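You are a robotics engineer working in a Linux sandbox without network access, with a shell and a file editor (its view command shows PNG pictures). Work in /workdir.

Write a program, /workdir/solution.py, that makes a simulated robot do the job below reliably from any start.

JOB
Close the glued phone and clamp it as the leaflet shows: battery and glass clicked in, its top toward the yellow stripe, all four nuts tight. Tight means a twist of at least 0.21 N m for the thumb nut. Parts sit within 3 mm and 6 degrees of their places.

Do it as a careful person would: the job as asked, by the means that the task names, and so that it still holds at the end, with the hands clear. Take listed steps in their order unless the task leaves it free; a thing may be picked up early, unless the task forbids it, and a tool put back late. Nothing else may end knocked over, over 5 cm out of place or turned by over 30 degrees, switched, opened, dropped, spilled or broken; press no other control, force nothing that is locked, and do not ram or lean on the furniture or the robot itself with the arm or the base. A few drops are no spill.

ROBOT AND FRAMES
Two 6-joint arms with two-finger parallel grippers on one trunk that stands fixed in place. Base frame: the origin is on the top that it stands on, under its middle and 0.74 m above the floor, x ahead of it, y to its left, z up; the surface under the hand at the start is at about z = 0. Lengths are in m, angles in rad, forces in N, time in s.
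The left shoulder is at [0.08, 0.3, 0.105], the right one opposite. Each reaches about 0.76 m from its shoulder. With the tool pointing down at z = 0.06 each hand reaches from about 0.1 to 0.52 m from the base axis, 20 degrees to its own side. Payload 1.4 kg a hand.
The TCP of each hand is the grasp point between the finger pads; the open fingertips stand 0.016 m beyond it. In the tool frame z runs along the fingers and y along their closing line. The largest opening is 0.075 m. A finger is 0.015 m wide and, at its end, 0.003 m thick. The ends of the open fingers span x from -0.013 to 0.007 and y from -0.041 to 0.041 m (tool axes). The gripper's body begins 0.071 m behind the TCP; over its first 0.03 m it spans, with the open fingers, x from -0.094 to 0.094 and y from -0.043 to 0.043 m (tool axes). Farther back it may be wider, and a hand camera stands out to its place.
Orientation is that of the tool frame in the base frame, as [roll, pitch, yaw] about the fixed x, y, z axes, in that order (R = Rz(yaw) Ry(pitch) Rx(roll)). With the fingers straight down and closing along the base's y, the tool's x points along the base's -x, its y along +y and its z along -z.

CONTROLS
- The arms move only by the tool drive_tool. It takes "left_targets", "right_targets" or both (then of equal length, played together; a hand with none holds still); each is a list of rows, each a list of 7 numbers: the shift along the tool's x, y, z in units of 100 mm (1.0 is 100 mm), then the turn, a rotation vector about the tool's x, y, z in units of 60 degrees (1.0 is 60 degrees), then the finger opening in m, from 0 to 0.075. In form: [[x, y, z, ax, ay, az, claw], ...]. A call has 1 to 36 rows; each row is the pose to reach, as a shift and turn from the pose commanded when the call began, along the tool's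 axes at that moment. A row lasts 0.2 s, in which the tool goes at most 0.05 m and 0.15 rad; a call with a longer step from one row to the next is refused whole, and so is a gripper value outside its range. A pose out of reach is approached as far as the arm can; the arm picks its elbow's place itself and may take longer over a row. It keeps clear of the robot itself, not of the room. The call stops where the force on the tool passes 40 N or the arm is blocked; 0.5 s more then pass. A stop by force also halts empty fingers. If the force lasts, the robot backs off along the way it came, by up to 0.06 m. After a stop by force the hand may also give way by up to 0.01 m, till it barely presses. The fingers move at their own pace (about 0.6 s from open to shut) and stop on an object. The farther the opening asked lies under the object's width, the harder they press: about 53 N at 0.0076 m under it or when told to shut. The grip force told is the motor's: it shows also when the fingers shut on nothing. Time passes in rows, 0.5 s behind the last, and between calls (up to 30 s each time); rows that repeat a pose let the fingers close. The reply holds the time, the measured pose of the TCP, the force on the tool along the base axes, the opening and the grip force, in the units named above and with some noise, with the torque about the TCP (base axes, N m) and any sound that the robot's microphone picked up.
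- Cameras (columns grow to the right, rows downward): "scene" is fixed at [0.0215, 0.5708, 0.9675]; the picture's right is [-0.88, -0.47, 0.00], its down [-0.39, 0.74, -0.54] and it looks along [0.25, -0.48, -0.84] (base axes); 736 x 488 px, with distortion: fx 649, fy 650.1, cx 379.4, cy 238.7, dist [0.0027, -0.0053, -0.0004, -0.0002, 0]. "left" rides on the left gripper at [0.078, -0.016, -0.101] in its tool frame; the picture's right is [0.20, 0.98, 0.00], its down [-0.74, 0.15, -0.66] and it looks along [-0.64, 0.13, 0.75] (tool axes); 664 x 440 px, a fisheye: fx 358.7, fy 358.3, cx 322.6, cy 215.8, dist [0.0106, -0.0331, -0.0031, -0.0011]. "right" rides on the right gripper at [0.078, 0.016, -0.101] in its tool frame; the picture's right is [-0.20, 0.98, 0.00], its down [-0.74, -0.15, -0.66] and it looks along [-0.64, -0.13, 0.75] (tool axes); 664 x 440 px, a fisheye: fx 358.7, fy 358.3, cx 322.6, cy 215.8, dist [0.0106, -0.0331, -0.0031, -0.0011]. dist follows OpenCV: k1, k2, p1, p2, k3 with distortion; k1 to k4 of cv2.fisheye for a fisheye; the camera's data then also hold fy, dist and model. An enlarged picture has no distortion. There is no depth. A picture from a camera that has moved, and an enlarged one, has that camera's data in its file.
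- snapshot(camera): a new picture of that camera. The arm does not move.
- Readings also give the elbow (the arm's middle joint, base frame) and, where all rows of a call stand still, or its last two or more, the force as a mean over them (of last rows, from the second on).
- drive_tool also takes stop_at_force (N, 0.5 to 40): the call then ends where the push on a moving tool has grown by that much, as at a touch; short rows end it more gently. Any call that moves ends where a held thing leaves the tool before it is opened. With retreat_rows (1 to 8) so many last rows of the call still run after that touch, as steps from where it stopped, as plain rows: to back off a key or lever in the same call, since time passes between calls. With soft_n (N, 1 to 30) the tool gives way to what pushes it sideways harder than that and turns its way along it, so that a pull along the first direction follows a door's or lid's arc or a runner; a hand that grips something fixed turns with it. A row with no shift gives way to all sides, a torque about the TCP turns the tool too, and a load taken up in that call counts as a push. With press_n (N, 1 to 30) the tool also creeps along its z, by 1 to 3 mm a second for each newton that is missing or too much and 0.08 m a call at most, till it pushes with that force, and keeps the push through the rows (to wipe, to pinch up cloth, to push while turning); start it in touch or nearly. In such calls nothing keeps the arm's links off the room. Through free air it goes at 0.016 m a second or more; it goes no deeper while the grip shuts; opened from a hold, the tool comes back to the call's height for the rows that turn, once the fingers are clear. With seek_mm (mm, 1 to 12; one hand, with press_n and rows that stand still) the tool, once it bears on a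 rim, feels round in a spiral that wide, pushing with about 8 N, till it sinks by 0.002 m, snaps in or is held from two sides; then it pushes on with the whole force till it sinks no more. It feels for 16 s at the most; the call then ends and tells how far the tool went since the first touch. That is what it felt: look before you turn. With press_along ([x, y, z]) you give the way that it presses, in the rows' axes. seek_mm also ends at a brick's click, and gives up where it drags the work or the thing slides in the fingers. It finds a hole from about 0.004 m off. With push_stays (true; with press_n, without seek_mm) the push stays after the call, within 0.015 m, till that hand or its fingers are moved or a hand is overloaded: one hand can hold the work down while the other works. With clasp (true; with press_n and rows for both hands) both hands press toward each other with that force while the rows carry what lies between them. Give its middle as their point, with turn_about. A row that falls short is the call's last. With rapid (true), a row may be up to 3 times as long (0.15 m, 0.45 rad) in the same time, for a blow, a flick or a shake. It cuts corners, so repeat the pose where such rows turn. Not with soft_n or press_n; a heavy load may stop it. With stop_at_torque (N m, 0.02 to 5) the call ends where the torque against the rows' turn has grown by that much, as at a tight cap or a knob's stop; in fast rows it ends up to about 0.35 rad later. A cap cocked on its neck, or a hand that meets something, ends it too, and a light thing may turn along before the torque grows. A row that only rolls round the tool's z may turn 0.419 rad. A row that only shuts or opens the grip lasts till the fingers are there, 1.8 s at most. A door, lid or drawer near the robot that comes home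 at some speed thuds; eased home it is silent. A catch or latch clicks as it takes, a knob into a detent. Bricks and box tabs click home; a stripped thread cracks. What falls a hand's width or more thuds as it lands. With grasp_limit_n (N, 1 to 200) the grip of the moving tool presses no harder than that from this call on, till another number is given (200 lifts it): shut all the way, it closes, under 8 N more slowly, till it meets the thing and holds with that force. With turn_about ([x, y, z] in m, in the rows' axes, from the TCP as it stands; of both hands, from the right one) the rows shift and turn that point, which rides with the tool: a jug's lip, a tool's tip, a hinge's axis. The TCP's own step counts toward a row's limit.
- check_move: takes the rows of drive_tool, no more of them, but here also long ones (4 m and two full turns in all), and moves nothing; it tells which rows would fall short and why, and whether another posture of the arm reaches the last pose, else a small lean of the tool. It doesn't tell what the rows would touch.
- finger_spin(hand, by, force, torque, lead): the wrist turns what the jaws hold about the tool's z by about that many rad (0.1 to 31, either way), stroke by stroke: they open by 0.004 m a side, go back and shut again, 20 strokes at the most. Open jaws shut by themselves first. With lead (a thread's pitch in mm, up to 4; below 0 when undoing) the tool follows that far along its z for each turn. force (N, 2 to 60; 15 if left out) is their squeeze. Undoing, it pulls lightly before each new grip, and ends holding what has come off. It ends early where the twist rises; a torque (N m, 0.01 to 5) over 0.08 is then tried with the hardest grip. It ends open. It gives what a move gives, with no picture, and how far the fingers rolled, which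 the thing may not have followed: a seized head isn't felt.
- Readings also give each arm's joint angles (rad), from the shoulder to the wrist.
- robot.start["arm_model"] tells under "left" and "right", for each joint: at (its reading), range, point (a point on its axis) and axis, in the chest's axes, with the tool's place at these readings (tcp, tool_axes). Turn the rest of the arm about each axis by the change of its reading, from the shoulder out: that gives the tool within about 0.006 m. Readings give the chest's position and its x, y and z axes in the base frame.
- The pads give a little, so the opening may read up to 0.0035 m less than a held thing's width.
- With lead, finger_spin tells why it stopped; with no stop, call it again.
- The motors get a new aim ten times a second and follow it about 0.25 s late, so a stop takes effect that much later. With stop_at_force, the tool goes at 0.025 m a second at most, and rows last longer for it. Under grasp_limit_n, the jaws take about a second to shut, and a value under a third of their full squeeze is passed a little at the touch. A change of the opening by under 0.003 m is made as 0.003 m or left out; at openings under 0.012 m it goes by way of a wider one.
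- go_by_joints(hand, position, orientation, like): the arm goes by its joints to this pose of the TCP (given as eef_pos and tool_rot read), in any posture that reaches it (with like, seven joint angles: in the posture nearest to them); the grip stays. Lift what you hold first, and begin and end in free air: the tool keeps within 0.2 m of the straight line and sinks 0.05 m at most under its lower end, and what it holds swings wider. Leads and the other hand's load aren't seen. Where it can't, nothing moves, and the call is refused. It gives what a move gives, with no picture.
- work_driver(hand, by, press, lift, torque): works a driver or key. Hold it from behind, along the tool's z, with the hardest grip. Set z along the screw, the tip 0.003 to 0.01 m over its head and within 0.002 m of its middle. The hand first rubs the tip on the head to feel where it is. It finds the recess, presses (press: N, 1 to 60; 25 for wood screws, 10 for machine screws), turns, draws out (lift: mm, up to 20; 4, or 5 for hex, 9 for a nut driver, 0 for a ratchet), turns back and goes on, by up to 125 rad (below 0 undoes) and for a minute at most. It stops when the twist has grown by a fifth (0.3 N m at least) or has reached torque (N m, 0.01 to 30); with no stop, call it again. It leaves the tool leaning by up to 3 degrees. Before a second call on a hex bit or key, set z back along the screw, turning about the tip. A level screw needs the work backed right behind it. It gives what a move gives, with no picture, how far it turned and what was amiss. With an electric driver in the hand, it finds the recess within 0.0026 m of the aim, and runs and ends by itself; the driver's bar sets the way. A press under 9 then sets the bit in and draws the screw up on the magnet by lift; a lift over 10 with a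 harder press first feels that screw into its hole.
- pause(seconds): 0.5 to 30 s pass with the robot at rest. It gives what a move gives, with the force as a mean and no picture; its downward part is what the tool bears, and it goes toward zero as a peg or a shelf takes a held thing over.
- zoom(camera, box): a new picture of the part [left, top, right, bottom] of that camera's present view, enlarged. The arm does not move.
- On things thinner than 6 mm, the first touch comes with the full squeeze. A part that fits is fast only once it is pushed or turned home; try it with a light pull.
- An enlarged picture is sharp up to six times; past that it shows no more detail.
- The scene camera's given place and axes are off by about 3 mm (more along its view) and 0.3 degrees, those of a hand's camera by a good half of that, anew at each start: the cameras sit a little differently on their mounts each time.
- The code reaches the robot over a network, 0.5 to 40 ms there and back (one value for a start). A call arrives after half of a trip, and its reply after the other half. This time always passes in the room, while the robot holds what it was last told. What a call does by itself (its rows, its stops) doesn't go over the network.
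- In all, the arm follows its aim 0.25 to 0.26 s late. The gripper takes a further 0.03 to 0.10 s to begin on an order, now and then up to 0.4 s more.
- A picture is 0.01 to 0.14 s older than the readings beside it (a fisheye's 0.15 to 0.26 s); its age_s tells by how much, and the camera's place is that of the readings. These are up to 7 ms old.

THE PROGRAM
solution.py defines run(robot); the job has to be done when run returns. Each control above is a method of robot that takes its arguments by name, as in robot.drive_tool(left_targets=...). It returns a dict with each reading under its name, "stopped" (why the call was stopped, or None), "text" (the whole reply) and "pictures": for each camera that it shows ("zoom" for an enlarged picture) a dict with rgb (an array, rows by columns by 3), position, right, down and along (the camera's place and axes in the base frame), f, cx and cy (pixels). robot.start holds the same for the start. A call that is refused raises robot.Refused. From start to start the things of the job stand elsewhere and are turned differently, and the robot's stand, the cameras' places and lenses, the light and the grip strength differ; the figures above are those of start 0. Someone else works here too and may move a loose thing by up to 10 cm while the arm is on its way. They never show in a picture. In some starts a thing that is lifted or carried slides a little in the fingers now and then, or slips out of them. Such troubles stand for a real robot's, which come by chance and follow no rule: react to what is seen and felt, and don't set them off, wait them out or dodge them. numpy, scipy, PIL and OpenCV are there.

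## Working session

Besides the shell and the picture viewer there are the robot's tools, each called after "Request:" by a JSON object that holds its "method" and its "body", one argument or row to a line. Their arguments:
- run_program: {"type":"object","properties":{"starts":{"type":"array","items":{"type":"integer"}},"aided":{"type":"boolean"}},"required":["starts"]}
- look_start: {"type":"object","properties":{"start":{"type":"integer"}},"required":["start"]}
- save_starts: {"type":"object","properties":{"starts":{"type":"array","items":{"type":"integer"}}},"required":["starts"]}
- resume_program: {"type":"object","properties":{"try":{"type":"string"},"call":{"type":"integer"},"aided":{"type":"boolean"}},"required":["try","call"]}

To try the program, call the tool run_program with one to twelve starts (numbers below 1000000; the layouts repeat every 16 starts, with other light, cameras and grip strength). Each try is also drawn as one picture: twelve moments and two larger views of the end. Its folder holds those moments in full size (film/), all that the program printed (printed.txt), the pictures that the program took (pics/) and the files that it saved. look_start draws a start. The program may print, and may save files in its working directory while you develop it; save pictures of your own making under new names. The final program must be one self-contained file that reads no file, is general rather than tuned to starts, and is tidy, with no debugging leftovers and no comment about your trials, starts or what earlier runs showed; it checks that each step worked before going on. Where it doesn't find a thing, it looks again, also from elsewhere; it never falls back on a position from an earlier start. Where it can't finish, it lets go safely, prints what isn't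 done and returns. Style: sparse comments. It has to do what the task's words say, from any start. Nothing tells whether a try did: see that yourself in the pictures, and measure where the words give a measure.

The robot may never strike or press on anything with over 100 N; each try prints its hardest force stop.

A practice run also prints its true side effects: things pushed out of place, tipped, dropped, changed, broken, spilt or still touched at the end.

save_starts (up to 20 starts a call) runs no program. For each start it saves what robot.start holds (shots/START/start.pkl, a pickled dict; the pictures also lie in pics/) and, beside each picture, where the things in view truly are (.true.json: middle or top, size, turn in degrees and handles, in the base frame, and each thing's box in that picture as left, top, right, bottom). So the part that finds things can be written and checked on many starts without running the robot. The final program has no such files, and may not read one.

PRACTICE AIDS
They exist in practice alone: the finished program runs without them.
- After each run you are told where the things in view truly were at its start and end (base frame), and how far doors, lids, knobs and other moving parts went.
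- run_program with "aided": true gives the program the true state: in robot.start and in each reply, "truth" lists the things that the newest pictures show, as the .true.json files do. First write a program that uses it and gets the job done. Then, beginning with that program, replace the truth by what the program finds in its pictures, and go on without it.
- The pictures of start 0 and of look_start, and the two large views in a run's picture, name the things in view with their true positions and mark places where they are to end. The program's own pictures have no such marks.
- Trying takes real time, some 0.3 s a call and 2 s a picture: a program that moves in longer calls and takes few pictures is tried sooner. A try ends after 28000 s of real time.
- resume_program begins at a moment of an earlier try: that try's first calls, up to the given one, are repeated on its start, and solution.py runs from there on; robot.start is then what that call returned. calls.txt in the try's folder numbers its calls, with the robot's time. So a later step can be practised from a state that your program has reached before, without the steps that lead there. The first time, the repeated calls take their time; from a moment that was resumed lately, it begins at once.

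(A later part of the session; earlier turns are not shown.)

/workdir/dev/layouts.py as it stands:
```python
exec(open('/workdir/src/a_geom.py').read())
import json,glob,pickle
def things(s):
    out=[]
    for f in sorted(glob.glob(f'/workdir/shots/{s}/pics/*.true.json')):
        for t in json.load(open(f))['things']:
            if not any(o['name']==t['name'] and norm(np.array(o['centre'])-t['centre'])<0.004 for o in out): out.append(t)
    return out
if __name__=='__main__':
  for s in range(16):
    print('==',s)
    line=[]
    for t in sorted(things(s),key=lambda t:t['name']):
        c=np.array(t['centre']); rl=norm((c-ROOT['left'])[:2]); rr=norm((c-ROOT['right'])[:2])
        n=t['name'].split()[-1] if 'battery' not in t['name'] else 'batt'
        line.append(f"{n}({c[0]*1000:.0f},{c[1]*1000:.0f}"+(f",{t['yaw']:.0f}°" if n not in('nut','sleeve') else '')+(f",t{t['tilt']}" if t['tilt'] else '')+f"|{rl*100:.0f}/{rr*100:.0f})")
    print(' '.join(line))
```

```bash
cd /workdir; cat src/e_plan.py src/g_bench.py src/h_job.py
```

```text
# ---------------------------------------------------------------- room for the hand

def hand_points():
    """Points under one finger (y from its pad) and under the rest of the hand, in the tool's frame."""
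    finger = []
    for z in np.r_[np.arange(16, -4, -2.5), np.arange(-4, -60, -5)]:
        back = np.interp(-z, [-16, 19, 46, 60], [-5.5, -35, -64, -94])
        thick = np.interp(-z, [-16, 19, 46, 60], [3, 9.5, 22, 24])
        n = int((7 - back) / 7) + 2
        finger += [(x, y, z) for x in np.linspace(back, 7, n) for y in (0, thick)]
        finger += [(x, y, z) for x in (back, 7) for y in np.arange(6, thick, 6)]
    body = [(x, y, -58) for x in np.linspace(-96, 16, 15) for y in np.linspace(-50, 50, 13)]
    body += [(x, y, -78) for x in np.linspace(20, 100, 9) for y in np.linspace(-40, 40, 9)]
    body += [(x, y, z) for x, y in ring(-44, 0, 45, 12) for z in (-130, -190, -250)]
    body += [(100, y, -125) for y in (-40, 0, 40)]
    return np.array(finger) * MM, np.array(body) * MM


FINGER_POINTS, BODY_POINTS = hand_points()


def hand_cloud(opening):
    finger = FINGER_POINTS + [0, opening / 2, 0]
    return np.vstack([finger, finger * [1, -1, 1], BODY_POINTS])


class Terrain:
    """Heights of everything on the table, one cell per mm."""
    corner, cells = np.array([-0.2, -1.0]), (1100, 1900)

    def __init__(self, solids):
        self.height = np.zeros(self.cells, np.uint8)
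        for points in sorted(solids, key=lambda p: p[:, 2].max()):
            outline = cv2.convexHull(np.round((points[:, :2] - self.corner)[:, ::-1] / MM).astype(np.int32))
            cv2.fillConvexPoly(self.height, outline, int(np.clip(np.ceil(points[:, 2].max() / MM - 0.3), 0, 255)))
        self.grown = {}

    def under(self, points, margin):
        if margin not in self.grown:
            self.grown[margin] = cv2.dilate(self.height, cv2.getStructuringElement(
                cv2.MORPH_ELLIPSE if margin < 5 else cv2.MORPH_RECT, (2 * margin + 1,) * 2))
        cell = np.clip(np.round((points[..., :2] - self.corner) / MM), 0, np.array(self.cells) - 1).astype(int)
        return self.grown[margin][cell[..., 0], cell[..., 1]] * MM

    def clearance(self, poses, cloud, margin, floor=0.0):
        """Height of each pose's lowest point over whatever stands within margin (mm) of it."""
        points = cloud @ np.swapaxes(poses[..., :3, :3], -1, -2) + poses[..., None, :3, 3]
        under = self.under(points, margin)
        return (np.minimum(points[..., 2], 0.254) - np.where(under > 0, np.maximum(under, floor), floor)).min(-1)


# ---------------------------------------------------------------- choosing grips and ways

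TILTS = DEG * np.array([0, 5, 10, 15, 20, 25, 30, 35, -5, -10, -15, -20, -25])


class Grip:
    """The tool's pose in the part's frame, leaning about the line on which the fingers close."""

    def __init__(self, grip, tilt):
        x, y, z, yaw, width, cost = grip
        self.width, self.tilt = width * MM, tilt
        self.cost = cost + (tilt / (18 * DEG)) ** 2 * (1 if tilt > 0 else 1.5)
        self.pose = tool_down(MM * np.array([x, y, z + 5.5 * abs(np.sin(tilt))]), yaw * DEG, tilt) @ shift(0, 0, -TIP)


def strain(arm, poses, lift, opening, terrain):
    """What it costs to stand at each pose and to rise from it by lift; infinite where that can't be done."""
    room = np.minimum(leeway(arm.joints(poses)), leeway(arm.joints(raised(poses, lift))))
    cost = np.where(room > 2.5 * DEG, (np.maximum(12 * DEG - room, 0) / (7 * DEG)) ** 2, np.inf)
    able = np.flatnonzero(np.isfinite(cost))
    if len(able):
        cloud = hand_cloud(opening)
        tight = terrain.clearance(poses[able], cloud, 2, floor=0.5 * MM)
        roomy = terrain.clearance(poses[able], cloud[cloud[:, 2] < 5 * MM], 7)
        cost[able] += np.where(tight > -0.01 * MM, np.clip((6 * MM - roomy) / (8 * MM), 0, 2), np.inf)
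    return cost


def within_reach(arm, T):
    """Joint angles for this pose, leaning the tool as little as the wrist demands."""
    out = T[:3, 3] - ROOT[arm.name]
    axis = unit(np.array([out[1], -out[0], 0]))
    leans = DEG * np.r_[np.arange(0, 60, 1.0), np.arange(-1, -40, -1.0)]
    q = arm.joints(np.array([pose(rotmat(axis * a) @ T[:3, :3], T[:3, 3]) for a in leans]))
    return q[np.argmax(np.minimum(leeway(q), 2 * DEG) - 0.001 * np.abs(leans))]


def eased(arm, corners, pace):
    """Rows along a polyline of joint angles that start and end gently."""
    corners = np.array(corners)
    poses = [forward(arm.name, q) for q in corners]
    need = [max(norm(d[:3]) / pace, norm(d[3:]) / 0.135, np.abs(b - a).max() / 0.16, 1e-6)
            for a, b, d in zip(corners, corners[1:], (unstep(inv(A) @ B) for A, B in zip(poses, poses[1:])))]
    along = np.r_[0, np.cumsum(need)]
    n = int(along[-1]) + 3
    speed = np.minimum(np.minimum(np.arange(1, n + 1), np.arange(n, 0, -1)) / 3, 1)
    at = np.cumsum(speed) / speed.sum() * along[-1]
    return list(np.stack([np.interp(at, along, corners[:, j]) for j in range(6)], 1))


def route(arm, goal, terrain, cloud, pace):
    """Up, across at the lowest height that is clear, and down to the goal."""
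    start = arm.pose

    def column(T, z):
        n = int(max(z - T[2, 3], 0) / 0.02) + 1
        return [within_reach(arm, raised(T, max(z - T[2, 3], 0) * k / n)) for k in range(1, n + 1)]

    def drawn_in(T, z, radius):
        out = (T[:3, 3] - ROOT[arm.name]) * [1, 1, 0]
        return within_reach(arm, shift(*(out * (np.clip(norm(out), 0.2, radius) / norm(out) - 1))) @ raised(T, max(z - T[2, 3], 0)))

    best = (-np.inf, None)
    for z, radius in [(z, None) for z in (0.07, 0.09, 0.11, 0.13)] + [(z, r) for r in (0.36, 0.26) for z in (0.12, 0.16)]:
        up, down = column(start, z), column(goal, z)[::-1]
        via = [up[-1]] + ([drawn_in(T, z, radius) for T in (start, goal)] if radius else []) + [down[0]]
        if leeway(np.array(via)).min() < -1 * DEG:
            continue
        across = [a + (b - a) * s for a, b in zip(via, via[1:])
                  for s in np.linspace(0, 1, int(np.abs(b - a).max() / 0.06) + 2)]
        poses = np.array([arm.model(q, arm.x) for q in across])
        clear = terrain.clearance(poses, cloud, 12, floor=28 * MM)
        best = max(best, (clear.min(), [arm.link] + up + across + down + [within_reach(arm, goal)]), key=lambda b: b[0])
        if best[0] > 12 * MM:
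            break
    if best[0] < -20 * MM:
        raise Trouble("no clear way")
    return eased(arm, best[1], pace)


# ---------------------------------------------------------------- the bench: seeing and moving

LEAFLET_WIDTH = 0.42
ON_TABLE = np.array([6, 6, 0.3, 0.15, 0.15, 6])
ANYHOW = np.array([6, 6, 4, 6, 6, 6])


def box_solid(x0, x1, y0, y1, z):
    return np.c_[rect(x0, x1, y0, y1), np.full(4, z)]


class Slot:
    """A place in the clamp (base frame), and the height at which the part starts to engage."""

    def __init__(self, kind, x, y, z, yaw, entry, tolerance):
        self.kind, self.pose, self.entry = kind, flat(x * MM, y * MM, z * MM, yaw * DEG), (entry - z) * MM
        self.tolerance, self.part, self.seat = tolerance, None, None


class Bench:
    def __init__(self, robot):
        self.wire, self.belief = Wire(robot), Belief()
        self.first = {name: Picture(data) for name, data in robot.start["pictures"].items()}
        self.scene = SceneCamera(self.belief, self.first["scene"])
        self.arms = [Arm(self.wire, self.belief, name, self.first[name]) for name in ("left", "right")]
        self.parts, self.fixtures, self.slots, self.base = [], [], [], None

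    def add(self, kind, T, sigma):
        self.parts.append(Part(self.belief, kind, T, sigma))
        return self.parts[-1]

    def lying(self):
        return [p for p in self.parts if p.slot is None and all(arm.held is not p for arm in self.arms)]

    def terrain(self, without=(), mover=None):
        placed = [(p.kind, p.pose) for p in self.lying() if p not in without]
        placed += [(s.kind, self.base.pose @ s.seat) for s in self.slots if s.part and s.part not in without]
        solids = [apply(T, hull) for kind, T in placed for hull in kind.shape.hulls]
        solids += [np.c_[ring(x, y, r), np.full(16, z)]
                   for x, y, r, z in [(0, 0, 0.055, 0.3)] + [(*ROOT[a.name][:2], 0.05, 0.15) for a in self.arms]]
        solids += [np.c_[apply(arm.pose, hand_cloud(arm.opening))[:, :2], np.full(len(hand_cloud(0)), 0.3)]
                   for arm in self.arms if mover not in (None, arm)]
        return Terrain(solids + self.fixtures)

    # ------------------------------------------------------------ seeing

    def staged(self, eye, part, T, spread, doubt, extra):
        """The bodies that a picture of this part shows or is hidden by."""
        main = Body(part.kind.shape, T, spread=spread)
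        bodies = {part: main}
        if part is self.base:
            for slot in self.slots:
                if slot.part:
                    room = doubt if slot.part in extra else 0.3
                    bodies[slot.part] = Body(slot.kind.shape, slot.seat, main, loose(*[room] * 3, *[1.5 * room] * 3),
                                             seen=slot.part in extra or slot.kind is not BATTERY)
        for other in self.lying():
            if other is not part and norm((other.pose - part.pose)[:2, 3]) < other.kind.radius + part.kind.radius + 0.03:
                bodies[other] = Body(other.kind.shape, T @ inv(part.pose) @ other.pose, seen=False, margin=2 * MM)
        if eye is not self.scene:
            bodies["palm"], bodies["finger"], bodies["thumb"] = eye.hand()
            if eye.held:
                bodies["grip"] = Body(None, shift(0, 0, TIP), bodies["palm"], loose(*(doubt * np.array([1, 0.3, 1, 0.8, 1.5, 0.8]))))
                bodies[eye.held] = Body(eye.held.kind.shape, shift(0, 0, -TIP) @ eye.grip, bodies["grip"], margin=0.8 * MM)
        return bodies

    def observe(self, eye, pictures, part, doubt=1.0, extra=(), tries=4, need=0.62):
        """Fits a part where it is expected and, if that succeeds, updates all beliefs. Returns the bodies or None."""
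        T, spread, gain = self.belief.expect(eye, part)
        sizes = np.linalg.norm(spread, axis=1)
        off = max((sizes[:3].max() + sizes[3:].max() * part.kind.radius) / MM, doubt if extra or eye is not self.scene and eye.held else 0)
        reach = [r for r in (16, 8, 4) if r < 4 * off] + [2, 1.2]
        rng, best = np.random.default_rng(0), None
        for attempt in range(tries):
            bodies = self.staged(eye, part, T, spread, doubt, extra)
            for key in [part, "grip", *extra]:
                if attempt and key in bodies:
                    bodies[key].z = rng.normal(size=len(bodies[key].z)) * 0.8
            fit(pictures, list(bodies.values()), reach)
            wanted = [b for key, b in bodies.items() if key is part or key in extra or b.parent is bodies.get("grip", b)]
            score = sum(b.support for b in wanted) / len(wanted) - 0.003 * norm(bodies[part].z) ** 2
            if best is None or score > best[0]:
                best = (score, bodies)
            if min(b.support for b in wanted) > 0.82:
                break
        bodies = best[1]
        main = bodies[part]
        if main.support < need or main.matched < 14 or norm(main.z) > 7:
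            return None
        z = main.z
        for _ in range(3):
            dx = gain @ z
            for thing in [self.scene, *self.arms, *self.parts]:
                thing.absorb(dx[thing.index])
            z = np.linalg.solve(spread, unstep(inv(inv(eye.camera()) @ part.pose) @ main.pose))
            z = z * 0.0
            break
        self.belief.P -= gain @ (np.eye(6) - main.cov) @ gain.T
        if "grip" in bodies and bodies[eye.held].support > 0.5:
            eye.grip = eye.mount @ bodies[eye.held].pose
        return bodies

    def zoom(self, eye, points, margin=12):
        """A picture of just the part of the view that holds these points."""
        frame = self.first[eye.name]
        uv = frame.project(apply(inv(eye.camera()), points))
        low, high = np.maximum(uv.min(0) - margin, 0), np.minimum(uv.max(0) + margin, frame.size)
        shape = frame.size / frame.size[1] if eye is self.scene else np.ones(2)
        size = max(((high - low) / shape).max(), 82 if eye is self.scene else 130) * shape
        if size[1] > 400:
            return self.wire.picture(eye.name)
        corner = np.clip((low + high - size) / 2, 0, frame.size - size)
        return self.wire.picture(eye.name, np.r_[corner, corner + size])

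    def look(self, eye, part, **options):
        self.belief.loosen(part.index, UNITS * [0.3, 0.3, 0, 0, 0, 0.3])
        picture = self.zoom(eye, apply(part.pose, part.kind.shape.points), 30)
        return self.observe(eye, [picture], part, **options)

    def look_at_clamp(self, arm, focus=None, **options):
        self.belief.loosen(self.base.index, UNITS * [0.1, 0.1, 0, 0, 0, 0.04])
        pictures = [self.wire.picture(arm.name)]
        if focus is not None:
            close = self.zoom(arm, focus, 20)
            pictures += [] if close.fisheye else [close]
        return self.observe(arm, pictures, self.base, **options)

    def find_fingers(self, arm, pictures):
        """Corrects the camera's place on the hand from pictures of the open fingers."""
        mount = Body(None, np.eye(4), spread=loose(1.5, 1.5, 2.2, 0.12, 0.12, 0.12))
        palm, *fingers = arm.hand(seen=True)
        palm.parent, palm.shape = mount, None
        fit(pictures, [mount, palm, *fingers], (6, 3, 1.5, 1))
        arm.mount = inv(palm.pose)
        return min(f.support for f in fingers)

    # ------------------------------------------------------------ moving

    def travel(self, arm, goal, jaws=None):
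        cloud = hand_cloud(max(arm.opening, jaws or 0))
        if arm.held:
            cloud = np.vstack([cloud, apply(arm.grip, arm.held.kind.shape.edges[::2, 0])])
        way = route(arm, goal, self.terrain(mover=arm), cloud, 0.028 if arm.held else 0.042)
        widths = None if jaws is None else [arm.jaws if k < len(way) // 2 else jaws for k in range(len(way) + 2)]
        arm.follow(way, widths)

    def rest_pose(self, arm):
        az = 0.0 if arm.name == "left" else -35 * DEG
        return tool_down(ROOT[arm.name] * [1, 1, 0] + [0.18 * np.cos(az), 0.18 * np.sin(az), 0.15], az)

    def park(self, arm):
        if norm((self.rest_pose(arm) - arm.pose)[:3, 3]) > 0.03:
            self.travel(arm, self.rest_pose(arm))

    def use(self, arm):
        for other in self.arms:
            if other is not arm:
                self.park(other)


# ---------------------------------------------------------------- the job

ROOM = 14 * MM
LOOSE_ROOM = 5 * MM


class Job(Bench):
    def __init__(self, robot):
        super().__init__(robot)
        self.slots = [Slot(CRADLE, -50.7, 0, 15, 180, 22.5, 0.7), Slot(CRADLE, 50.7, 0, 15, 0, 22.5, 0.7),
                      Slot(PHONE, 0, 0, 22.5, 0, 37.5, 0.7), Slot(BATTERY, 1.7, 0, 24, 0, 27, 0.4),
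                      Slot(GLASS, 0, 0, 27.3, 0, 35.5, 0.6), Slot(PAD, 0, 0, 31.5, 0, 37.5, 0.7)]
        self.slots += [Slot(SLEEVE, x, y, 15, 0, STUD_TOP, 0.55) for x, y in STUDS]
        self.slots += [Slot(BAR, x, 0, 43, 0, STUD_TOP, 0.55) for x in (-42, 42)]
        self.slots += [Slot(NUT, x, y, 53, 0, STUD_TOP, 0.45) for x, y in STUDS]

    # ------------------------------------------------------------ calibration

    def calibrate(self, arm):
        """Views the base with the wrist rolled three ways."""
        self.use(arm)
        out = (self.base.pose[:3, 3] - ROOT[arm.name]) * [1, 1, 0]
        az = np.arctan2(out[1], out[0])
        for roll, height in ((0, 0.14), (55, 0.13), (-55, 0.12), (0, 0.11)):
            p = ROOT[arm.name] * [1, 1, 0] + unit(out) * min(norm(out) - 0.03, 0.46) + height * UP
            look = self.base.pose[:3, 3] - p
            self.travel(arm, tool_down(p, az + roll * DEG * (1 if norm(look[:2]) < 0.06 else 0.6)))
            self.look_at_clamp(arm, tries=14)

    # ------------------------------------------------------------ planning

    def options(self, kind, T, lift, room, terrain, arms, grips):
        """For each arm and grip: the lowest strain over the part's like turns, and that turn."""
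        found = {}
        for arm in arms:
            if norm((T[:3, 3] - ROOT[arm.name])[:2]) < 0.7:
                for grip in grips:
                    cost = strain(arm, T @ kind.alike @ grip.pose, lift, min(grip.width + room, WIDE_OPEN), terrain)
                    if np.isfinite(cost.min()):
                        found[arm, grip] = (cost.min(), kind.alike[cost.argmin()])
        return found

    def plan(self, part, slots):
        """The easiest way to bring a part to one of these slots: cost, arm, grip, turn, slot, turn."""
        terrain = self.terrain(without=[part])
        grips = [Grip(g, t) for g in part.kind.grips for t in TILTS]
        takes = self.options(part.kind, part.pose, 20 * MM, ROOM, terrain, self.arms, grips)
        plans = []
        for slot in slots:
            goal = self.base.pose @ slot.pose
            gives = self.options(part.kind, self.release_pose(slot), slot.entry + 6 * MM - self.drop(slot), LOOSE_ROOM, terrain, self.arms, grips)
            plans += [(takes[key][0] + cost + key[1].cost, *key, takes[key][1], slot, way)
                      for key, (cost, way) in gives.items() if key in takes]
        return min(plans, key=lambda p: p[0], default=None)

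    def drop(self, slot):
        return {SLEEVE: 8, GLASS: 2.5, BATTERY: 1.5, NUT: 6}.get(slot.kind, 0) * MM

    def release_pose(self, slot):
        return raised(self.base.pose @ slot.pose, self.drop(slot))

    # ------------------------------------------------------------ taking

    def take(self, arm, part, grip, way):
        def goal(lift=0.0):
            return raised(part.pose @ way @ grip.pose, lift)

        self.use(arm)
        jaws = min(grip.width + ROOM, WIDE_OPEN)
        tip = apply(grip.pose, [0, 0, TIP])[2]
        above = part.kind.height - tip + 8 * MM
        self.travel(arm, goal(above + 14 * MM), WIDE_OPEN)
        planned = part.pose
        if not self.look(arm, part, tries=10):
            raise Trouble("the part isn't where it was")
        arm.glide(goal(above), jaws=jaws)
        if not self.look(arm, part):
            raise Trouble("the part isn't where it was")
        arm.settle(goal(above), [1.5, 1.5, 3, 1.5, 1.5, 1.5])
        arm.glide(goal(1.5 * MM), 6 * MM)
        self.look(arm, part, need=0.5)
        arm.settle(goal(), [1.0, 1.0, 0.6, 0.8, 0.8, 1.0])
        held = inv(arm.pose) @ part.pose
        arm.set_jaws(0.0, rest=3)
        if abs(arm.opening - grip.width + 1.5 * MM) > 3.5 * MM:
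            raise Trouble("missed the grip")
        centre = apply(held, apply(way @ grip.pose, [0, 0, TIP]))
        arm.held, arm.grip = part, shift(0, -centre[1], 0) @ held @ way
        arm.glide(raised(arm.pose, 18 * MM), 5 * MM)

    # ------------------------------------------------------------ placing

    def give(self, arm, slot, way):
        part = arm.held

        def goal(lift):
            return raised(self.base.pose @ slot.pose @ way, lift) @ inv(arm.grip)

        def check(lift, **options):
            focus = np.vstack([apply(raised(self.base.pose @ slot.pose, z), slot.kind.shape.points) for z in (lift, lift - 12 * MM)])
            seen = self.look_at_clamp(arm, focus, **options)
            if not seen or seen[part].support < 0.5:
                raise Trouble("can't see the part over its place")

        self.travel(arm, goal(max(slot.entry + 14 * MM, STUD_TOP * MM + 6 * MM - slot.pose[2, 3])))
        check(slot.entry + 14 * MM, doubt=2.0, tries=8)
        hover = slot.entry + 3 * MM
        arm.glide(goal(hover), 6 * MM)
        yaw = 30 if slot.kind in (SLEEVE, NUT) else slot.tolerance / slot.kind.radius * MM / DEG
        for _ in range(4):
            check(hover, doubt=0.7)
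            if arm.settle(goal(hover), [slot.tolerance, slot.tolerance, 1.6, 1, 1, yaw], arm.grip[:3, 3]) == 0:
                break
        arm.glide(goal(self.drop(slot) - 1 * MM), 3 * MM)
        check(self.drop(slot), doubt=1.0)
        print("  lowered", np.round(unstep(inv(self.base.pose @ slot.pose @ way) @ arm.pose @ arm.grip) / UNITS, 1), arm.force)
        slot.seat = slot.pose @ way
        jaws = min(arm.opening + 1.5 * MM + LOOSE_ROOM, WIDE_OPEN)
        arm.set_jaws(jaws)
        arm.held, slot.part, part.slot = None, part, slot
        arm.glide(raised(arm.pose, 12 * MM), 4 * MM)
        arm.follow(eased(arm, [arm.link, within_reach(arm, raised(arm.pose, 25 * MM))], 0.015), WIDE_OPEN)
        seen = self.look_at_clamp(arm, apply(self.base.pose @ slot.pose, slot.kind.shape.points), doubt=2.0, extra=[part], tries=8)
        if seen:
            print("  seated", np.round(unstep(inv(slot.seat) @ seen[part].local) / UNITS, 1), round(seen[part].support, 2))
            slot.seat = seen[part].local

    def fill(self, kind):
        slots = [s for s in self.slots if s.kind is kind and not s.part]
        plans = [(self.plan(p, slots), p) for p in self.lying() if p.kind is kind]
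        (cost, arm, grip, way_in, slot, way_out), part = min((p for p in plans if p[0]), key=lambda p: p[0][0])
        print(kind.name, arm.name, round(cost, 1), "tilt", round(grip.tilt / DEG))
        self.take(arm, part, grip, way_in)
        self.give(arm, slot, way_out)
        return arm, slot
```

```bash
cd /workdir; cat dev/load.py dev/hooks.py dev/fake.py dev/t14.py; python3 dev/layouts.py | head -60; cat shots/0/pics/000_scene.true.json | head -60
```

```text
import glob as _g
for _f in sorted(_g.glob('/workdir/src/*.py')): exec(compile(open(_f).read(),_f,'exec'))
exec(compile(open('/workdir/dev/hooks.py').read(),'hooks','exec'))
import pickle,time,os,sys,traceback
np.set_printoptions(precision=2,suppress=True,linewidth=200)
NAMES={'clamp base':BASE,'end cradle':CRADLE,'glued phone':PHONE,'front glass':GLASS,'slim battery pack':BATTERY,'pressure pad':PAD,'clamp bar':BAR,'stop sleeve':SLEEVE,'thumb nut':NUT}
def truepose(t): return flat(*t['centre'][:2],t['foot_top_z'][0],t['yaw']*DEG)
def draw(pic,bodies,k=1,crop=False):
    e=Edges(pic,bodies); im=cv2.resize(pic.rgb,None,fx=k,fy=k,interpolation=cv2.INTER_CUBIC)
    if len(e.X)==0: return im
    o,s=e.search(3*e.pixel); hit=((abs(o)<1.32*e.pixel)&(s>0.15)).any(1)
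    for (u,v),h in zip(e.uv,hit): cv2.circle(im,(int(((u+.5)*k-.5)*16),int(((v+.5)*k-.5)*16)),14,(0,255,255) if h else (255,0,0),-1,cv2.LINE_AA,4)
    if crop:
        lo=np.maximum(e.uv.min(0)-15,0)*k; hi=(e.uv.max(0)+15)*k; im=im[int(lo[1]):int(hi[1]),int(lo[0]):int(hi[0])]
    return im
def tile(ims,name,cols=3,w=600,h=450):
    out=np.zeros((h*((len(ims)+cols-1)//cols),w*cols,3),'u1')
    for i,m in enumerate(ims):
        k=min(w/m.shape[1],h/m.shape[0]); m=cv2.resize(m,(int(m.shape[1]*k),int(m.shape[0]*k)),interpolation=cv2.INTER_AREA if k<1 else cv2.INTER_CUBIC)
        out[i//cols*h:i//cols*h+m.shape[0],i%cols*w:i%cols*w+m.shape[1]]=m
    cv2.imwrite(name,out[...,::-1])
class DEV: calls=0; truth=[]; lastfit=None; t0=time.time(); log=None; keys=set(); job=None
def log(*a):
    if DEV.log is None: DEV.log=open('log.txt','w',buffering=1)
    DEV.log.write(f'[{DEV.calls}] '+' '.join(str(x) for x in a)+'\n')
def install():
    global fit,print
    print=log
    _call=Wire.call
    def call(self,control,**k):
        DEV.calls+=1; r=_call(self,control,**k)
        if r.get('truth'): DEV.truth=r['truth']
        new=[x for x in r if x not in DEV.keys]
        if DEV.keys and new: log('NEWKEYS',{x:r[x] for x in new if x not in('pictures','truth')})
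        DEV.keys|=set(r)
        if r.get('stopped'): log('STOP',r['stopped'])
        for line in r['text'].splitlines():
            if not line.startswith(('t:','left_','right_','chest','taken','left joints','right joints')): log('TEXT',line)
        return r
    Wire.call=call
    _fit=fit
    def fit(pictures,bodies,reach):
        _fit(pictures,bodies,reach); DEV.lastfit=bodies; DEV.nfit=getattr(DEV,'nfit',0)+1
    _obs=Bench.observe
    def observe(self,eye,pictures,part,**k):
        t=time.process_time(); n0=getattr(DEV,'nfit',0); r=_obs(self,eye,pictures,part,**k); B=list(r.values()) if r else DEV.lastfit; m=B[0]
        held=getattr(eye,'held',None)
        log(' obs',eye.name,part.kind.name,'OK' if r else 'FAIL',f'sup {m.support:.2f} n {m.matched:.0f} z {norm(m.z):.1f}',m.delta/UNITS,
            *([f'held {r[held].support:.2f}',r['grip'].delta/UNITS] if r and held else []),f'fits {DEV.nfit-n0} {time.process_time()-t:.1f}s')
        os.makedirs('dbg',exist_ok=True); ims=[draw(p,B) for p in pictures]; H=max(i.shape[0] for i in ims)
        cv2.imwrite(f'dbg/{DEV.calls:04d}_{part.kind.name}.jpg',np.hstack([np.pad(i,((0,H-i.shape[0]),(0,0),(0,0))) for i in ims])[...,::-1],[1,88])
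        return r
    Bench.observe=observe
    _settle=Arm.settle
    def settle(self,goal,tolerance,point=(0,0,TIP),**k):
        a=self.miss(goal,point)/UNITS; r=_settle(self,goal,tolerance,point,**k); log(' settle',r,a,'->',self.miss(goal,point)/UNITS); return r
    Arm.settle=settle
def truth_survey(job):
    for arm in job.arms:
        job.park(arm)
    for arm in job.arms:
        pics=[job.first[arm.name],job.wire.picture(arm.name)]; m=arm.mount
        log('fingers',job.find_fingers(arm,pics),unstep(inv(m)@arm.mount)/UNITS)
    T=list(job.wire.robot.start['truth'])
    job.wire.picture('scene')
    for t in DEV.truth:
        if not any(o['name']==t['name'] and norm(np.array(o['centre'])-t['centre'])<0.004 for o in T): T.append(t)
    for t in T:
        if t['name'] in NAMES:
            k=NAMES[t['name']]; p=job.add(k,truepose(t),ANYHOW if k is PAD else ON_TABLE*[.3,.3,1,1,1,.3])
            if k is BASE: job.base=p
    if not any(p.kind is GLASS for p in job.parts):
        job.add(GLASS,[p for p in job.parts if p.kind is PHONE][0].pose@shift(0,0.096,0),ON_TABLE)
    log([p.kind.name for p in job.parts])
def tr(name):
    return [(t['centre'],t['yaw'],t['tilt'],t['foot_top_z']) for t in DEV.truth if NAMES.get(t['name']) is name]
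# offline check of the planner on all layouts, with true places
exec(open('/workdir/dev/load.py').read())
import json,glob
def things(s):
    out=[]
    for f in sorted(glob.glob(f'/workdir/shots/{s}/pics/*.true.json')):
        for t in json.load(open(f))['things']:
            if not any(o['name']==t['name'] and norm(np.array(o['centre'])-t['centre'])<0.004 for o in out): out.append(t)
    return out
class R: pass
def fakejob(s):
    r=R(); r.start=pickle.load(open(f'/workdir/shots/{s}/start.pkl','rb')); job=Job(r)
    for t in things(s):
        if t['name'] in NAMES:
            k=NAMES[t['name']]; T=truepose(t); p=job.add(k,T,ON_TABLE)
            if k is BASE: job.base=p
    if not any(p.kind is GLASS for p in job.parts):
        job.add(GLASS,[p for p in job.parts if p.kind is PHONE][0].pose@shift(0,0.096,0),ON_TABLE)
    return job
exec(open('/workdir/dev/fake.py').read())
for s in range(16):
    job=fakejob(s); out=[]; t=time.time()
    for slot0 in job.slots:
        kind=slot0.kind; slots=[x for x in job.slots if x.kind is kind and not x.part]
        parts=[p for p in job.lying() if p.kind is kind]
        plans=[(job.plan(p,slots),p) for p in parts]; plans=[p for p in plans if p[0]]
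        if plans:
            (cost,arm,grip,wi,slot,wo),part=min(plans,key=lambda p:p[0][0]); out.append(f'{kind.name[:3]}:{arm.name[0]}{grip.tilt/DEG:.0f}/{cost:.1f}')
        else:
            out.append(kind.name.upper()); slot=slots[0]; part=parts[0] if parts else job.add(kind,np.eye(4),ON_TABLE)
        slot.part,part.slot,slot.seat=part,slot,slot.pose
    print(s,' '.join(out),f'{time.time()-t:.0f}s')
== 0
bar(601,401,-67°|55/89) bar(368,-428,-69°|79/33) base(376,30,-90°|42/46) cradle(496,82,13°|49/58) cradle(222,94,-105°|26/43) phone(408,260,-88°|35/66) pad(516,-329,-178°|78/46) batt(396,-199,-92°|60/35) sleeve(360,380|31/74) sleeve(472,464|44/87) sleeve(255,-178|52/23) sleeve(178,-176|49/17) nut(201,297|14/61) nut(152,-8|32/31) nut(484,-71|56/48) nut(259,-104|45/28)
== 1
bar(429,275,-119°|37/68) bar(293,-438,22°|77/27) base(390,-139,9°|55/37) cradle(183,253,-154°|13/57) cradle(175,-378,-64°|69/14) phone(308,63,-79°|34/44) pad(495,-511,-146°|92/48) batt(403,-354,-90°|74/35) sleeve(126,-134|44/18) sleeve(315,357|26/70) sleeve(210,-219|54/17) sleeve(223,-490|81/25) nut(195,-139|46/21) nut(181,57|27/38) nut(274,-292|63/21) nut(146,-208|52/13)
== 2
bar(480,381,37°|43/80) bar(320,-416,-90°|76/28) base(438,-102,163°|55/43) cradle(234,33,-168°|32/38) cradle(154,-151,-80°|46/18) glass(486,157,-89°|45/62) phone(390,155,-89°|36/56) pad(435,-486,34°|87/42) batt(378,-303,-89°|68/32) sleeve(374,26|42/45) sleeve(610,271|55/79) sleeve(127,-396|70/12) nut(279,-192|54/24) nut(264,212|22/55) nut(174,-309|62/11) nut(172,-507|81/24)
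== 3
bar(297,558,155°|35/89) bar(167,-179,-41°|49/16) base(409,11,7°|45/47) cradle(203,437,-5°|20/75) cradle(253,177,122°|23/51) phone(384,262,-92°|33/65) pad(429,-412,-113°|80/39) batt(400,-234,-81°|63/35) sleeve(365,430|33/79) sleeve(456,427|42/83) sleeve(292,-407|74/26) sleeve(226,-308|63/17) nut(264,-81|43/30) nut(433,127|41/57) nut(201,99|25/42) nut(279,-331|67/22)
== 4
bar(364,292,54°|30/67) bar(94,-487,-152°|79/19) base(406,-150,-94°|57/38) cradle(203,-44,24°|37/29) cradle(232,-455,168°|77/23) glass(508,61,-92°|51/58) phone(412,65,-92°|42/51) pad(345,-495,-69°,t3|84/35) batt(368,-373,-88°|74/32) sleeve(219,-227|55/17) sleeve(240,38|32/38) sleeve(227,-352|67/17) nut(264,-174|52/24) nut(316,8|39/40) nut(429,-632|100/50) nut(292,-252|60/24)
== 5
bar(104,-128,-141°|43/18) bar(513,-624,73°|103/56) base(326,-245,-94°|61/27) cradle(123,56,-177°|25/36) cradle(165,-532,106°|84/25) glass(398,-3,-92°|45/45) phone(302,0,-92°|39/39) pad(423,-546,-76°,t11|92/44) batt(342,-481,-82°|83/34) sleeve(301,152|28/51) sleeve(223,103|26/43) sleeve(261,-641|96/40) nut(454,-217|65/40) nut(311,229|26/59) nut(200,-324|64/14) nut(350,-717|106/51)
== 6
bar(288,458,-131°|28/79) bar(356,-318,-93°|69/30) base(376,52,-166°|40/47) cradle(140,-18,-85°|33/29) cradle(260,-117,-11°|46/27) phone(413,265,-90°|35/67) pad(339,-319,-135°|68/28) batt(403,-170,-93°|58/37) sleeve(159,56|26/37) sleeve(295,217|25/57) sleeve(181,-192|51/16) sleeve(487,-363|79/43) nut(439,447|41/84) nut(196,226|15/54) nut(532,-18|57/55) nut(256,-246|58/20)
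== 7
bar(385,402,-168°|34/77) bar(432,-550,-119°|93/45) base(429,-43,19°|50/45) cradle(194,-111,108°|43/23) cradle(250,-269,-14°|60/19) glass(509,165,-90°|47/65) phone(413,165,-90°|38/58) board(435,-306,-91°|71/38) pad(460,-241,-75°,t9|67/40) batt(380,-305,-91°|68/32) sleeve(149,233|11/54) sleeve(178,-426|74/17) nut(559,319|50/80) nut(274,234|22/58) nut(162,-289|60/10) nut(280,-387|72/24)
== 8
bar(411,372,28°|36/76) bar(213,-454,56°|77/22) base(205,-69,-159°|40/27) cradle(231,159,90°|22/49) cradle(198,-332,-123°|65/14) phone(415,172,-90°|38/59) pad(501,-20,-90°|54/52) batt(379,-307,-93°|69/32) sleeve(275,347|22/68) sleeve(231,91|27/43) sleeve(323,-476|82/32) sleeve(205,-202|52/18) nut(354,24|40/44) nut(368,-94|50/37) nut(428,-45|50/45) nut(473,-502|90/46)
== 9
bar(443,239,-130°|39/66) bar(379,-634,-91°|99/46) base(418,-183,5°|60/38) cradle(151,64,-72°|25/38) cradle(228,-306,-72°|63/17) phone(379,3,-76°|44/44) pad(251,-431,-34°|76/23) batt(385,-430,-98°|80/35) sleeve(281,96|30/45) sleeve(224,241|17/57) sleeve(172,-56|37/27) sleeve(250,-229|56/20) nut(242,-133|47/25) nut(100,130|17/43) nut(96,-453|75/16) nut(167,-529|84/25)
== 10
bar(427,502,80°|42/88) bar(354,-447,39°|80/33) base(358,23,-86°|41/44) cradle(250,166,98°|23/50) cradle(515,3,117°|54/55) phone(392,267,-87°|33/66) pad(291,-395,-91°,t15|73/25) batt(393,-191,-98°|59/35) sleeve(130,240|9/54) sleeve(464,98|45/57) sleeve(242,81|28/42) sleeve(221,-236|56/17) nut(196,317|14/63) nut(262,290|20/62) nut(233,23|33/37) nut(167,-30|35/29)
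== 11
bar(281,246,180°|23/59) bar(132,-413,167°|72/13) base(388,-176,-56°|58/35) cradle(171,-98,112°|41/23) cradle(185,-541,-90°|85/27) glass(494,46,-88°|50/56) phone(398,43,-88°|42/48) pad(490,-519,-90°,t6|93/48) batt(377,-432,-84°|80/34) sleeve(237,-34|38/32) sleeve(383,262|33/65) sleeve(284,-498|83/30) sleeve(268,-343|68/21) nut(543,192|49/69) nut(211,118|24/44) nut(203,-360|68/16)
== 12
bar(252,115,174°|27/46) bar(341,-584,96°|93/40) base(317,-124,0°|50/31) cradle(470,-97,-34°|57/46) cradle(477,-212,-9°|66/43) phone(363,91,-89°|37/49) pad(376,-484,-82°,t6|85/37) batt(263,-354,-102°|68/21) sleeve(263,-8|37/36) sleeve(182,67|26/39) sleeve(177,-233|55/13) sleeve(226,-584|90/33) nut(81,-137|44/16) nut(179,218|14/53) nut(319,-685|102/46) nut(92,-513|81/22)
== 13
bar(434,376,-97°|38/77) bar(371,-441,85°|80/34) base(328,17,19°|39/42) cradle(165,409,81°|15/72) cradle(149,-315,170°|62/9) phone(388,250,-99°|33/64) pad(474,-405,-20°|82/43) batt(377,-197,-87°|59/33) sleeve(168,-86|40/24) sleeve(491,15|52/53) sleeve(474,-43|54/49) sleeve(116,-113|42/20) nut(223,276|16/60) nut(312,471|30/81) nut(310,-341|69/25) nut(233,-163|49/22)
== 14
bar(239,299,0°|18/63) bar(485,-276,-116°|72/43) base(372,115,85°|36/52) cradle(236,134,-64°|24/47) cradle(300,-52,-94°|43/35) phone(370,366,-77°|32/73) pad(320,-196,162°,t4|56/28) batt(406,-105,-90°|53/40) sleeve(479,569|50/96) sleeve(398,535|41/90) sleeve(191,-116|44/23) sleeve(245,59|30/40) nut(497,89|49/59) nut(185,451|20/76) nut(122,-26|33/28) nut(220,-318|64/16)
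== 15
bar(487,330,104°|43/76) bar(258,-520,55°|84/30) base(403,-57,126°|50/42) cradle(157,-73,156°|39/25) cradle(236,-338,110°|66/18) phone(413,165,-90°|38/58) pad(438,-458,-20°|85/41) batt(359,-276,-90°|65/30) sleeve(232,143|23/48) sleeve(271,275|21/61) sleeve(244,-21|37/33) sleeve(221,-155|48/22) nut(151,272|10/58) nut(220,305|16/63) nut(323,-403|75/28) nut(265,-223|56/22)
{"time_s": 0.0, "things": [{"name": "clamp base", "centre": [0.376, 0.03, 0.03], "size": [0.19, 0.14, 0.06], "yaw": -90.0, "tilt": 0, "foot_top_z": [0.0, 0.061], "box": [303, 173, 405, 283]}, {"name": "end cradle", "centre": [0.496, 0.082, 0.011], "size": [0.044, 0.072, 0.022], "yaw": 13.0, "tilt": 0, "foot_top_z": [0.0, 0.023], "box": [262, 200, 292, 220]}, {"name": "end cradle", "centre": [0.222, 0.094, 0.011], "size": [0.044, 0.072, 0.022], "yaw": -105.0, "tilt": 0, "foot_top_z": [0.0, 0.023], "box": [400, 266, 433, 316]}, {"name": "stop sleeve", "centre": [0.36, 0.38, 0.014], "size": [0.02, 0.02, 0.028], "yaw": 50.0, "tilt": 0, "foot_top_z": [0.0, 0.028], "box": [232, 391, 249, 411]}, {"name": "stop sleeve", "centre": [0.472, 0.464, 0.014], "size": [0.02, 0.02, 0.028], "yaw": 61.0, "tilt": 0, "foot_top_z": [0.0, 0.028], "box": [136, 406, 156, 425]}, {"name": "stop sleeve", "centre": [0.255, -0.178, 0.014], "size": [0.02, 0.02, 0.028], "yaw": -89.0, "tilt": 0, "foot_top_z": [0.0, 0.028], "box": [451, 159, 464, 177]}, {"name": "stop sleeve", "centre": [0.178, -0.176, 0.014], "size": [0.02, 0.02, 0.028], "yaw": 157.0, "tilt": 0, "foot_top_z": [0.0, 0.028], "box": [488, 176, 502, 193]}, {"name": "clamp bar", "centre": [0.601, 0.401, 0.005], "size": [0.02, 0.134, 0.01], "yaw": -67.0, "tilt": 0, "foot_top_z": [0.0, 0.01], "box": [65, 335, 152, 355]}, {"name": "clamp bar", "centre": [0.368, -0.428, 0.005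], "size": [0.02, 0.134, 0.01], "yaw": -69.0, "tilt": 0, "foot_top_z": [0.0, 0.01], "box": [424, 62, 488, 77]}, {"name": "glued phone", "centre": [0.408, 0.26, 0.016], "size": [0.128, 0.058, 0.007], "yaw": -88.0, "tilt": 0, "foot_top_z": [0.012, 0.019], "box": [223, 289, 289, 363]}, {"name": "pressure pad", "centre": [0.516, -0.329, 0.013], "size": [0.127, 0.057, 0.026], "yaw": -178.0, "tilt": 0, "foot_top_z": [0.0, 0.026], "box": [341, 58, 404, 95]}, {"name": "thumb nut", "centre": [0.201, 0.297, 0.008], "size": [0.028, 0.028, 0.015], "yaw": 78.0, "tilt": 0, "foot_top_z": [0.0, 0.015], "box": [351, 392, 369, 412]}, {"name": "thumb nut", "centre": [0.152, -0.008, 0.008], "size": [0.028, 0.028, 0.015], "yaw": 117.0, "tilt": 0, "foot_top_z": [0.0, 0.015], "box": [463, 253, 479, 269]}, {"name": "thumb nut", "centre": [0.484, -0.071, 0.008], "size": [0.028, 0.028, 0.015], "yaw": -132.0, "tilt": 0, "foot_top_z": [0.0, 0.015], "box": [315, 158, 330, 173]}, {"name": "thumb nut", "centre": [0.259, -0.104, 0.008], "size": [0.028, 0.028, 0.015], "yaw": -29.0, "tilt": 0, "foot_top_z": [0.0, 0.015], "box": [431, 189, 446, 205]}, {"name": "slim battery pack", "centre": [0.396, -0.199, 0.014], "size": [0.078, 0.034, 0.004], "yaw": -92.0, "tilt": 0, "foot_top_z": [0.012, 0.016], "box": [378, 118, 412, 152]}]}
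```

View /workdir/start0/pics/000_scene.png

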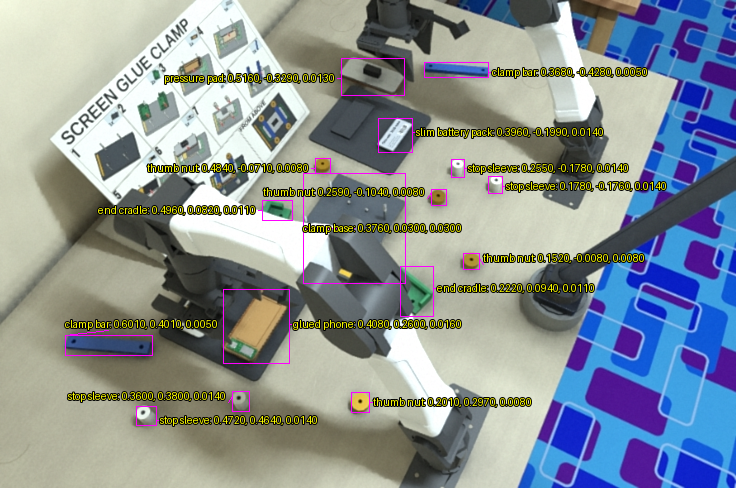

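Request:
{"method": "run_program", "body": {
  "starts": [6,8],
  "aided": true
}}

```text
start 6: the program ran to its end; ended at 251 s after 223 calls; force stops 0; side effects: none; picture: runs/009_start6/film.png
truly, at the start (base frame, m): clamp base middle [0.376, 0.052, 0.03], turned -166.0 degrees; end cradle middle [0.14, -0.018, 0.011], turned -85.0 degrees; end cradle middle [0.26, -0.117, 0.011], turned -11.0 degrees; stop sleeve middle [0.159, 0.056, 0.014], turned -67.0 degrees; stop sleeve middle [0.295, 0.217, 0.014], turned 81.0 degrees; stop sleeve middle [0.181, -0.192, 0.014], turned 25.0 degrees; stop sleeve middle [0.487, -0.363, 0.014], turned 108.0 degrees; clamp bar middle [0.288, 0.458, 0.005], turned -131.0 degrees; clamp bar middle [0.356, -0.318, 0.005], turned -93.0 degrees; glued phone middle [0.413, 0.265, 0.016], turned -90.0 degrees; pressure pad middle [0.339, -0.319, 0.023], turned -135.0 degrees; thumb nut middle [0.439, 0.447, 0.008], turned 47.0 degrees; thumb nut middle [0.196, 0.226, 0.008], turned -89.0 degrees; thumb nut middle [0.532, -0.018, 0.008], turned -86.0 degrees; thumb nut middle [0.256, -0.246, 0.008], turned -135.0 degrees; slim battery pack middle [0.403, -0.17, 0.014], turned -93.0 degrees
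truly, at the end (base frame, m): clamp base middle [0.376, 0.052, 0.03], turned -166.0 degrees; end cradle middle [0.327, 0.039, 0.027], turned -167.0 degrees; end cradle middle [0.426, 0.063, 0.027], turned 13.0 degrees; stop sleeve middle [0.159, 0.056, 0.014], turned -67.0 degrees; stop sleeve middle [0.295, 0.217, 0.014], turned 81.0 degrees; stop sleeve middle [0.487, -0.363, 0.014], turned 108.0 degrees; clamp bar middle [0.288, 0.458, 0.005], turned -131.0 degrees; clamp bar middle [0.356, -0.318, 0.005], turned -93.0 degrees; glued phone middle [0.376, 0.051, 0.028], turned -167.0 degrees; pressure pad middle [0.339, -0.319, 0.023], turned -135.0 degrees; thumb nut middle [0.439, 0.447, 0.008], turned 47.0 degrees; thumb nut middle [0.196, 0.226, 0.008], turned -89.0 degrees; thumb nut middle [0.532, -0.018, 0.008], turned -86.0 degrees; thumb nut middle [0.256, -0.246, 0.008], turned -135.0 degrees; slim battery pack middle [0.374, 0.051, 0.029], turned -166.0 degrees; front glass middle [0.509, 0.265, 0.014], turned -90.0 degrees

start 8: the program ran to its end; ended at 187 s after 163 calls; force stops 0; side effects: none; picture: runs/009_start8/film.png
truly, at the start (base frame, m): clamp base middle [0.205, -0.069, 0.03], turned -159.0 degrees; end cradle middle [0.231, 0.159, 0.011], turned 90.0 degrees; end cradle middle [0.198, -0.332, 0.011], turned -123.0 degrees; stop sleeve middle [0.275, 0.347, 0.014], turned 179.0 degrees; stop sleeve middle [0.231, 0.091, 0.014], turned -67.0 degrees; stop sleeve middle [0.323, -0.476, 0.014], turned -124.0 degrees; stop sleeve middle [0.205, -0.202, 0.014], turned -96.0 degrees; clamp bar middle [0.411, 0.372, 0.005], turned 28.0 degrees; clamp bar middle [0.213, -0.454, 0.005], turned 56.0 degrees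; glued phone middle [0.415, 0.172, 0.016], turned -90.0 degrees; pressure pad middle [0.501, -0.02, 0.013], turned -90.0 degrees; thumb nut middle [0.354, 0.024, 0.008], turned 29.0 degrees; thumb nut middle [0.368, -0.094, 0.008], turned -24.0 degrees; thumb nut middle [0.428, -0.045, 0.008], turned 172.0 degrees; thumb nut middle [0.473, -0.502, 0.008], turned 125.0 degrees; slim battery pack middle [0.379, -0.307, 0.014], turned -93.0 degrees
truly, at the end (base frame, m): clamp base middle [0.205, -0.069, 0.03], turned -159.0 degrees; end cradle middle [0.253, -0.051, 0.027], turned 21.0 degrees; end cradle middle [0.157, -0.087, 0.027], turned -159.0 degrees; stop sleeve middle [0.275, 0.347, 0.014], turned 179.0 degrees; stop sleeve middle [0.231, 0.091, 0.014], turned -67.0 degrees; stop sleeve middle [0.323, -0.476, 0.014], turned -124.0 degrees; stop sleeve middle [0.205, -0.202, 0.014], turned -96.0 degrees; clamp bar middle [0.411, 0.372, 0.005], turned 28.0 degrees; clamp bar middle [0.213, -0.454, 0.005], turned 56.0 degrees; glued phone middle [0.206, -0.069, 0.028], turned -159.0 degrees; pressure pad middle [0.501, -0.02, 0.013], turned -90.0 degrees; thumb nut middle [0.354, 0.024, 0.008], turned 29.0 degrees; thumb nut middle [0.368, -0.094, 0.008], turned -24.0 degrees; thumb nut middle [0.428, -0.045, 0.008], turned 172.0 degrees; thumb nut middle [0.473, -0.502, 0.008], turned 125.0 degrees; slim battery pack middle [0.204, -0.07, 0.029], turned 21.0 degrees
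```

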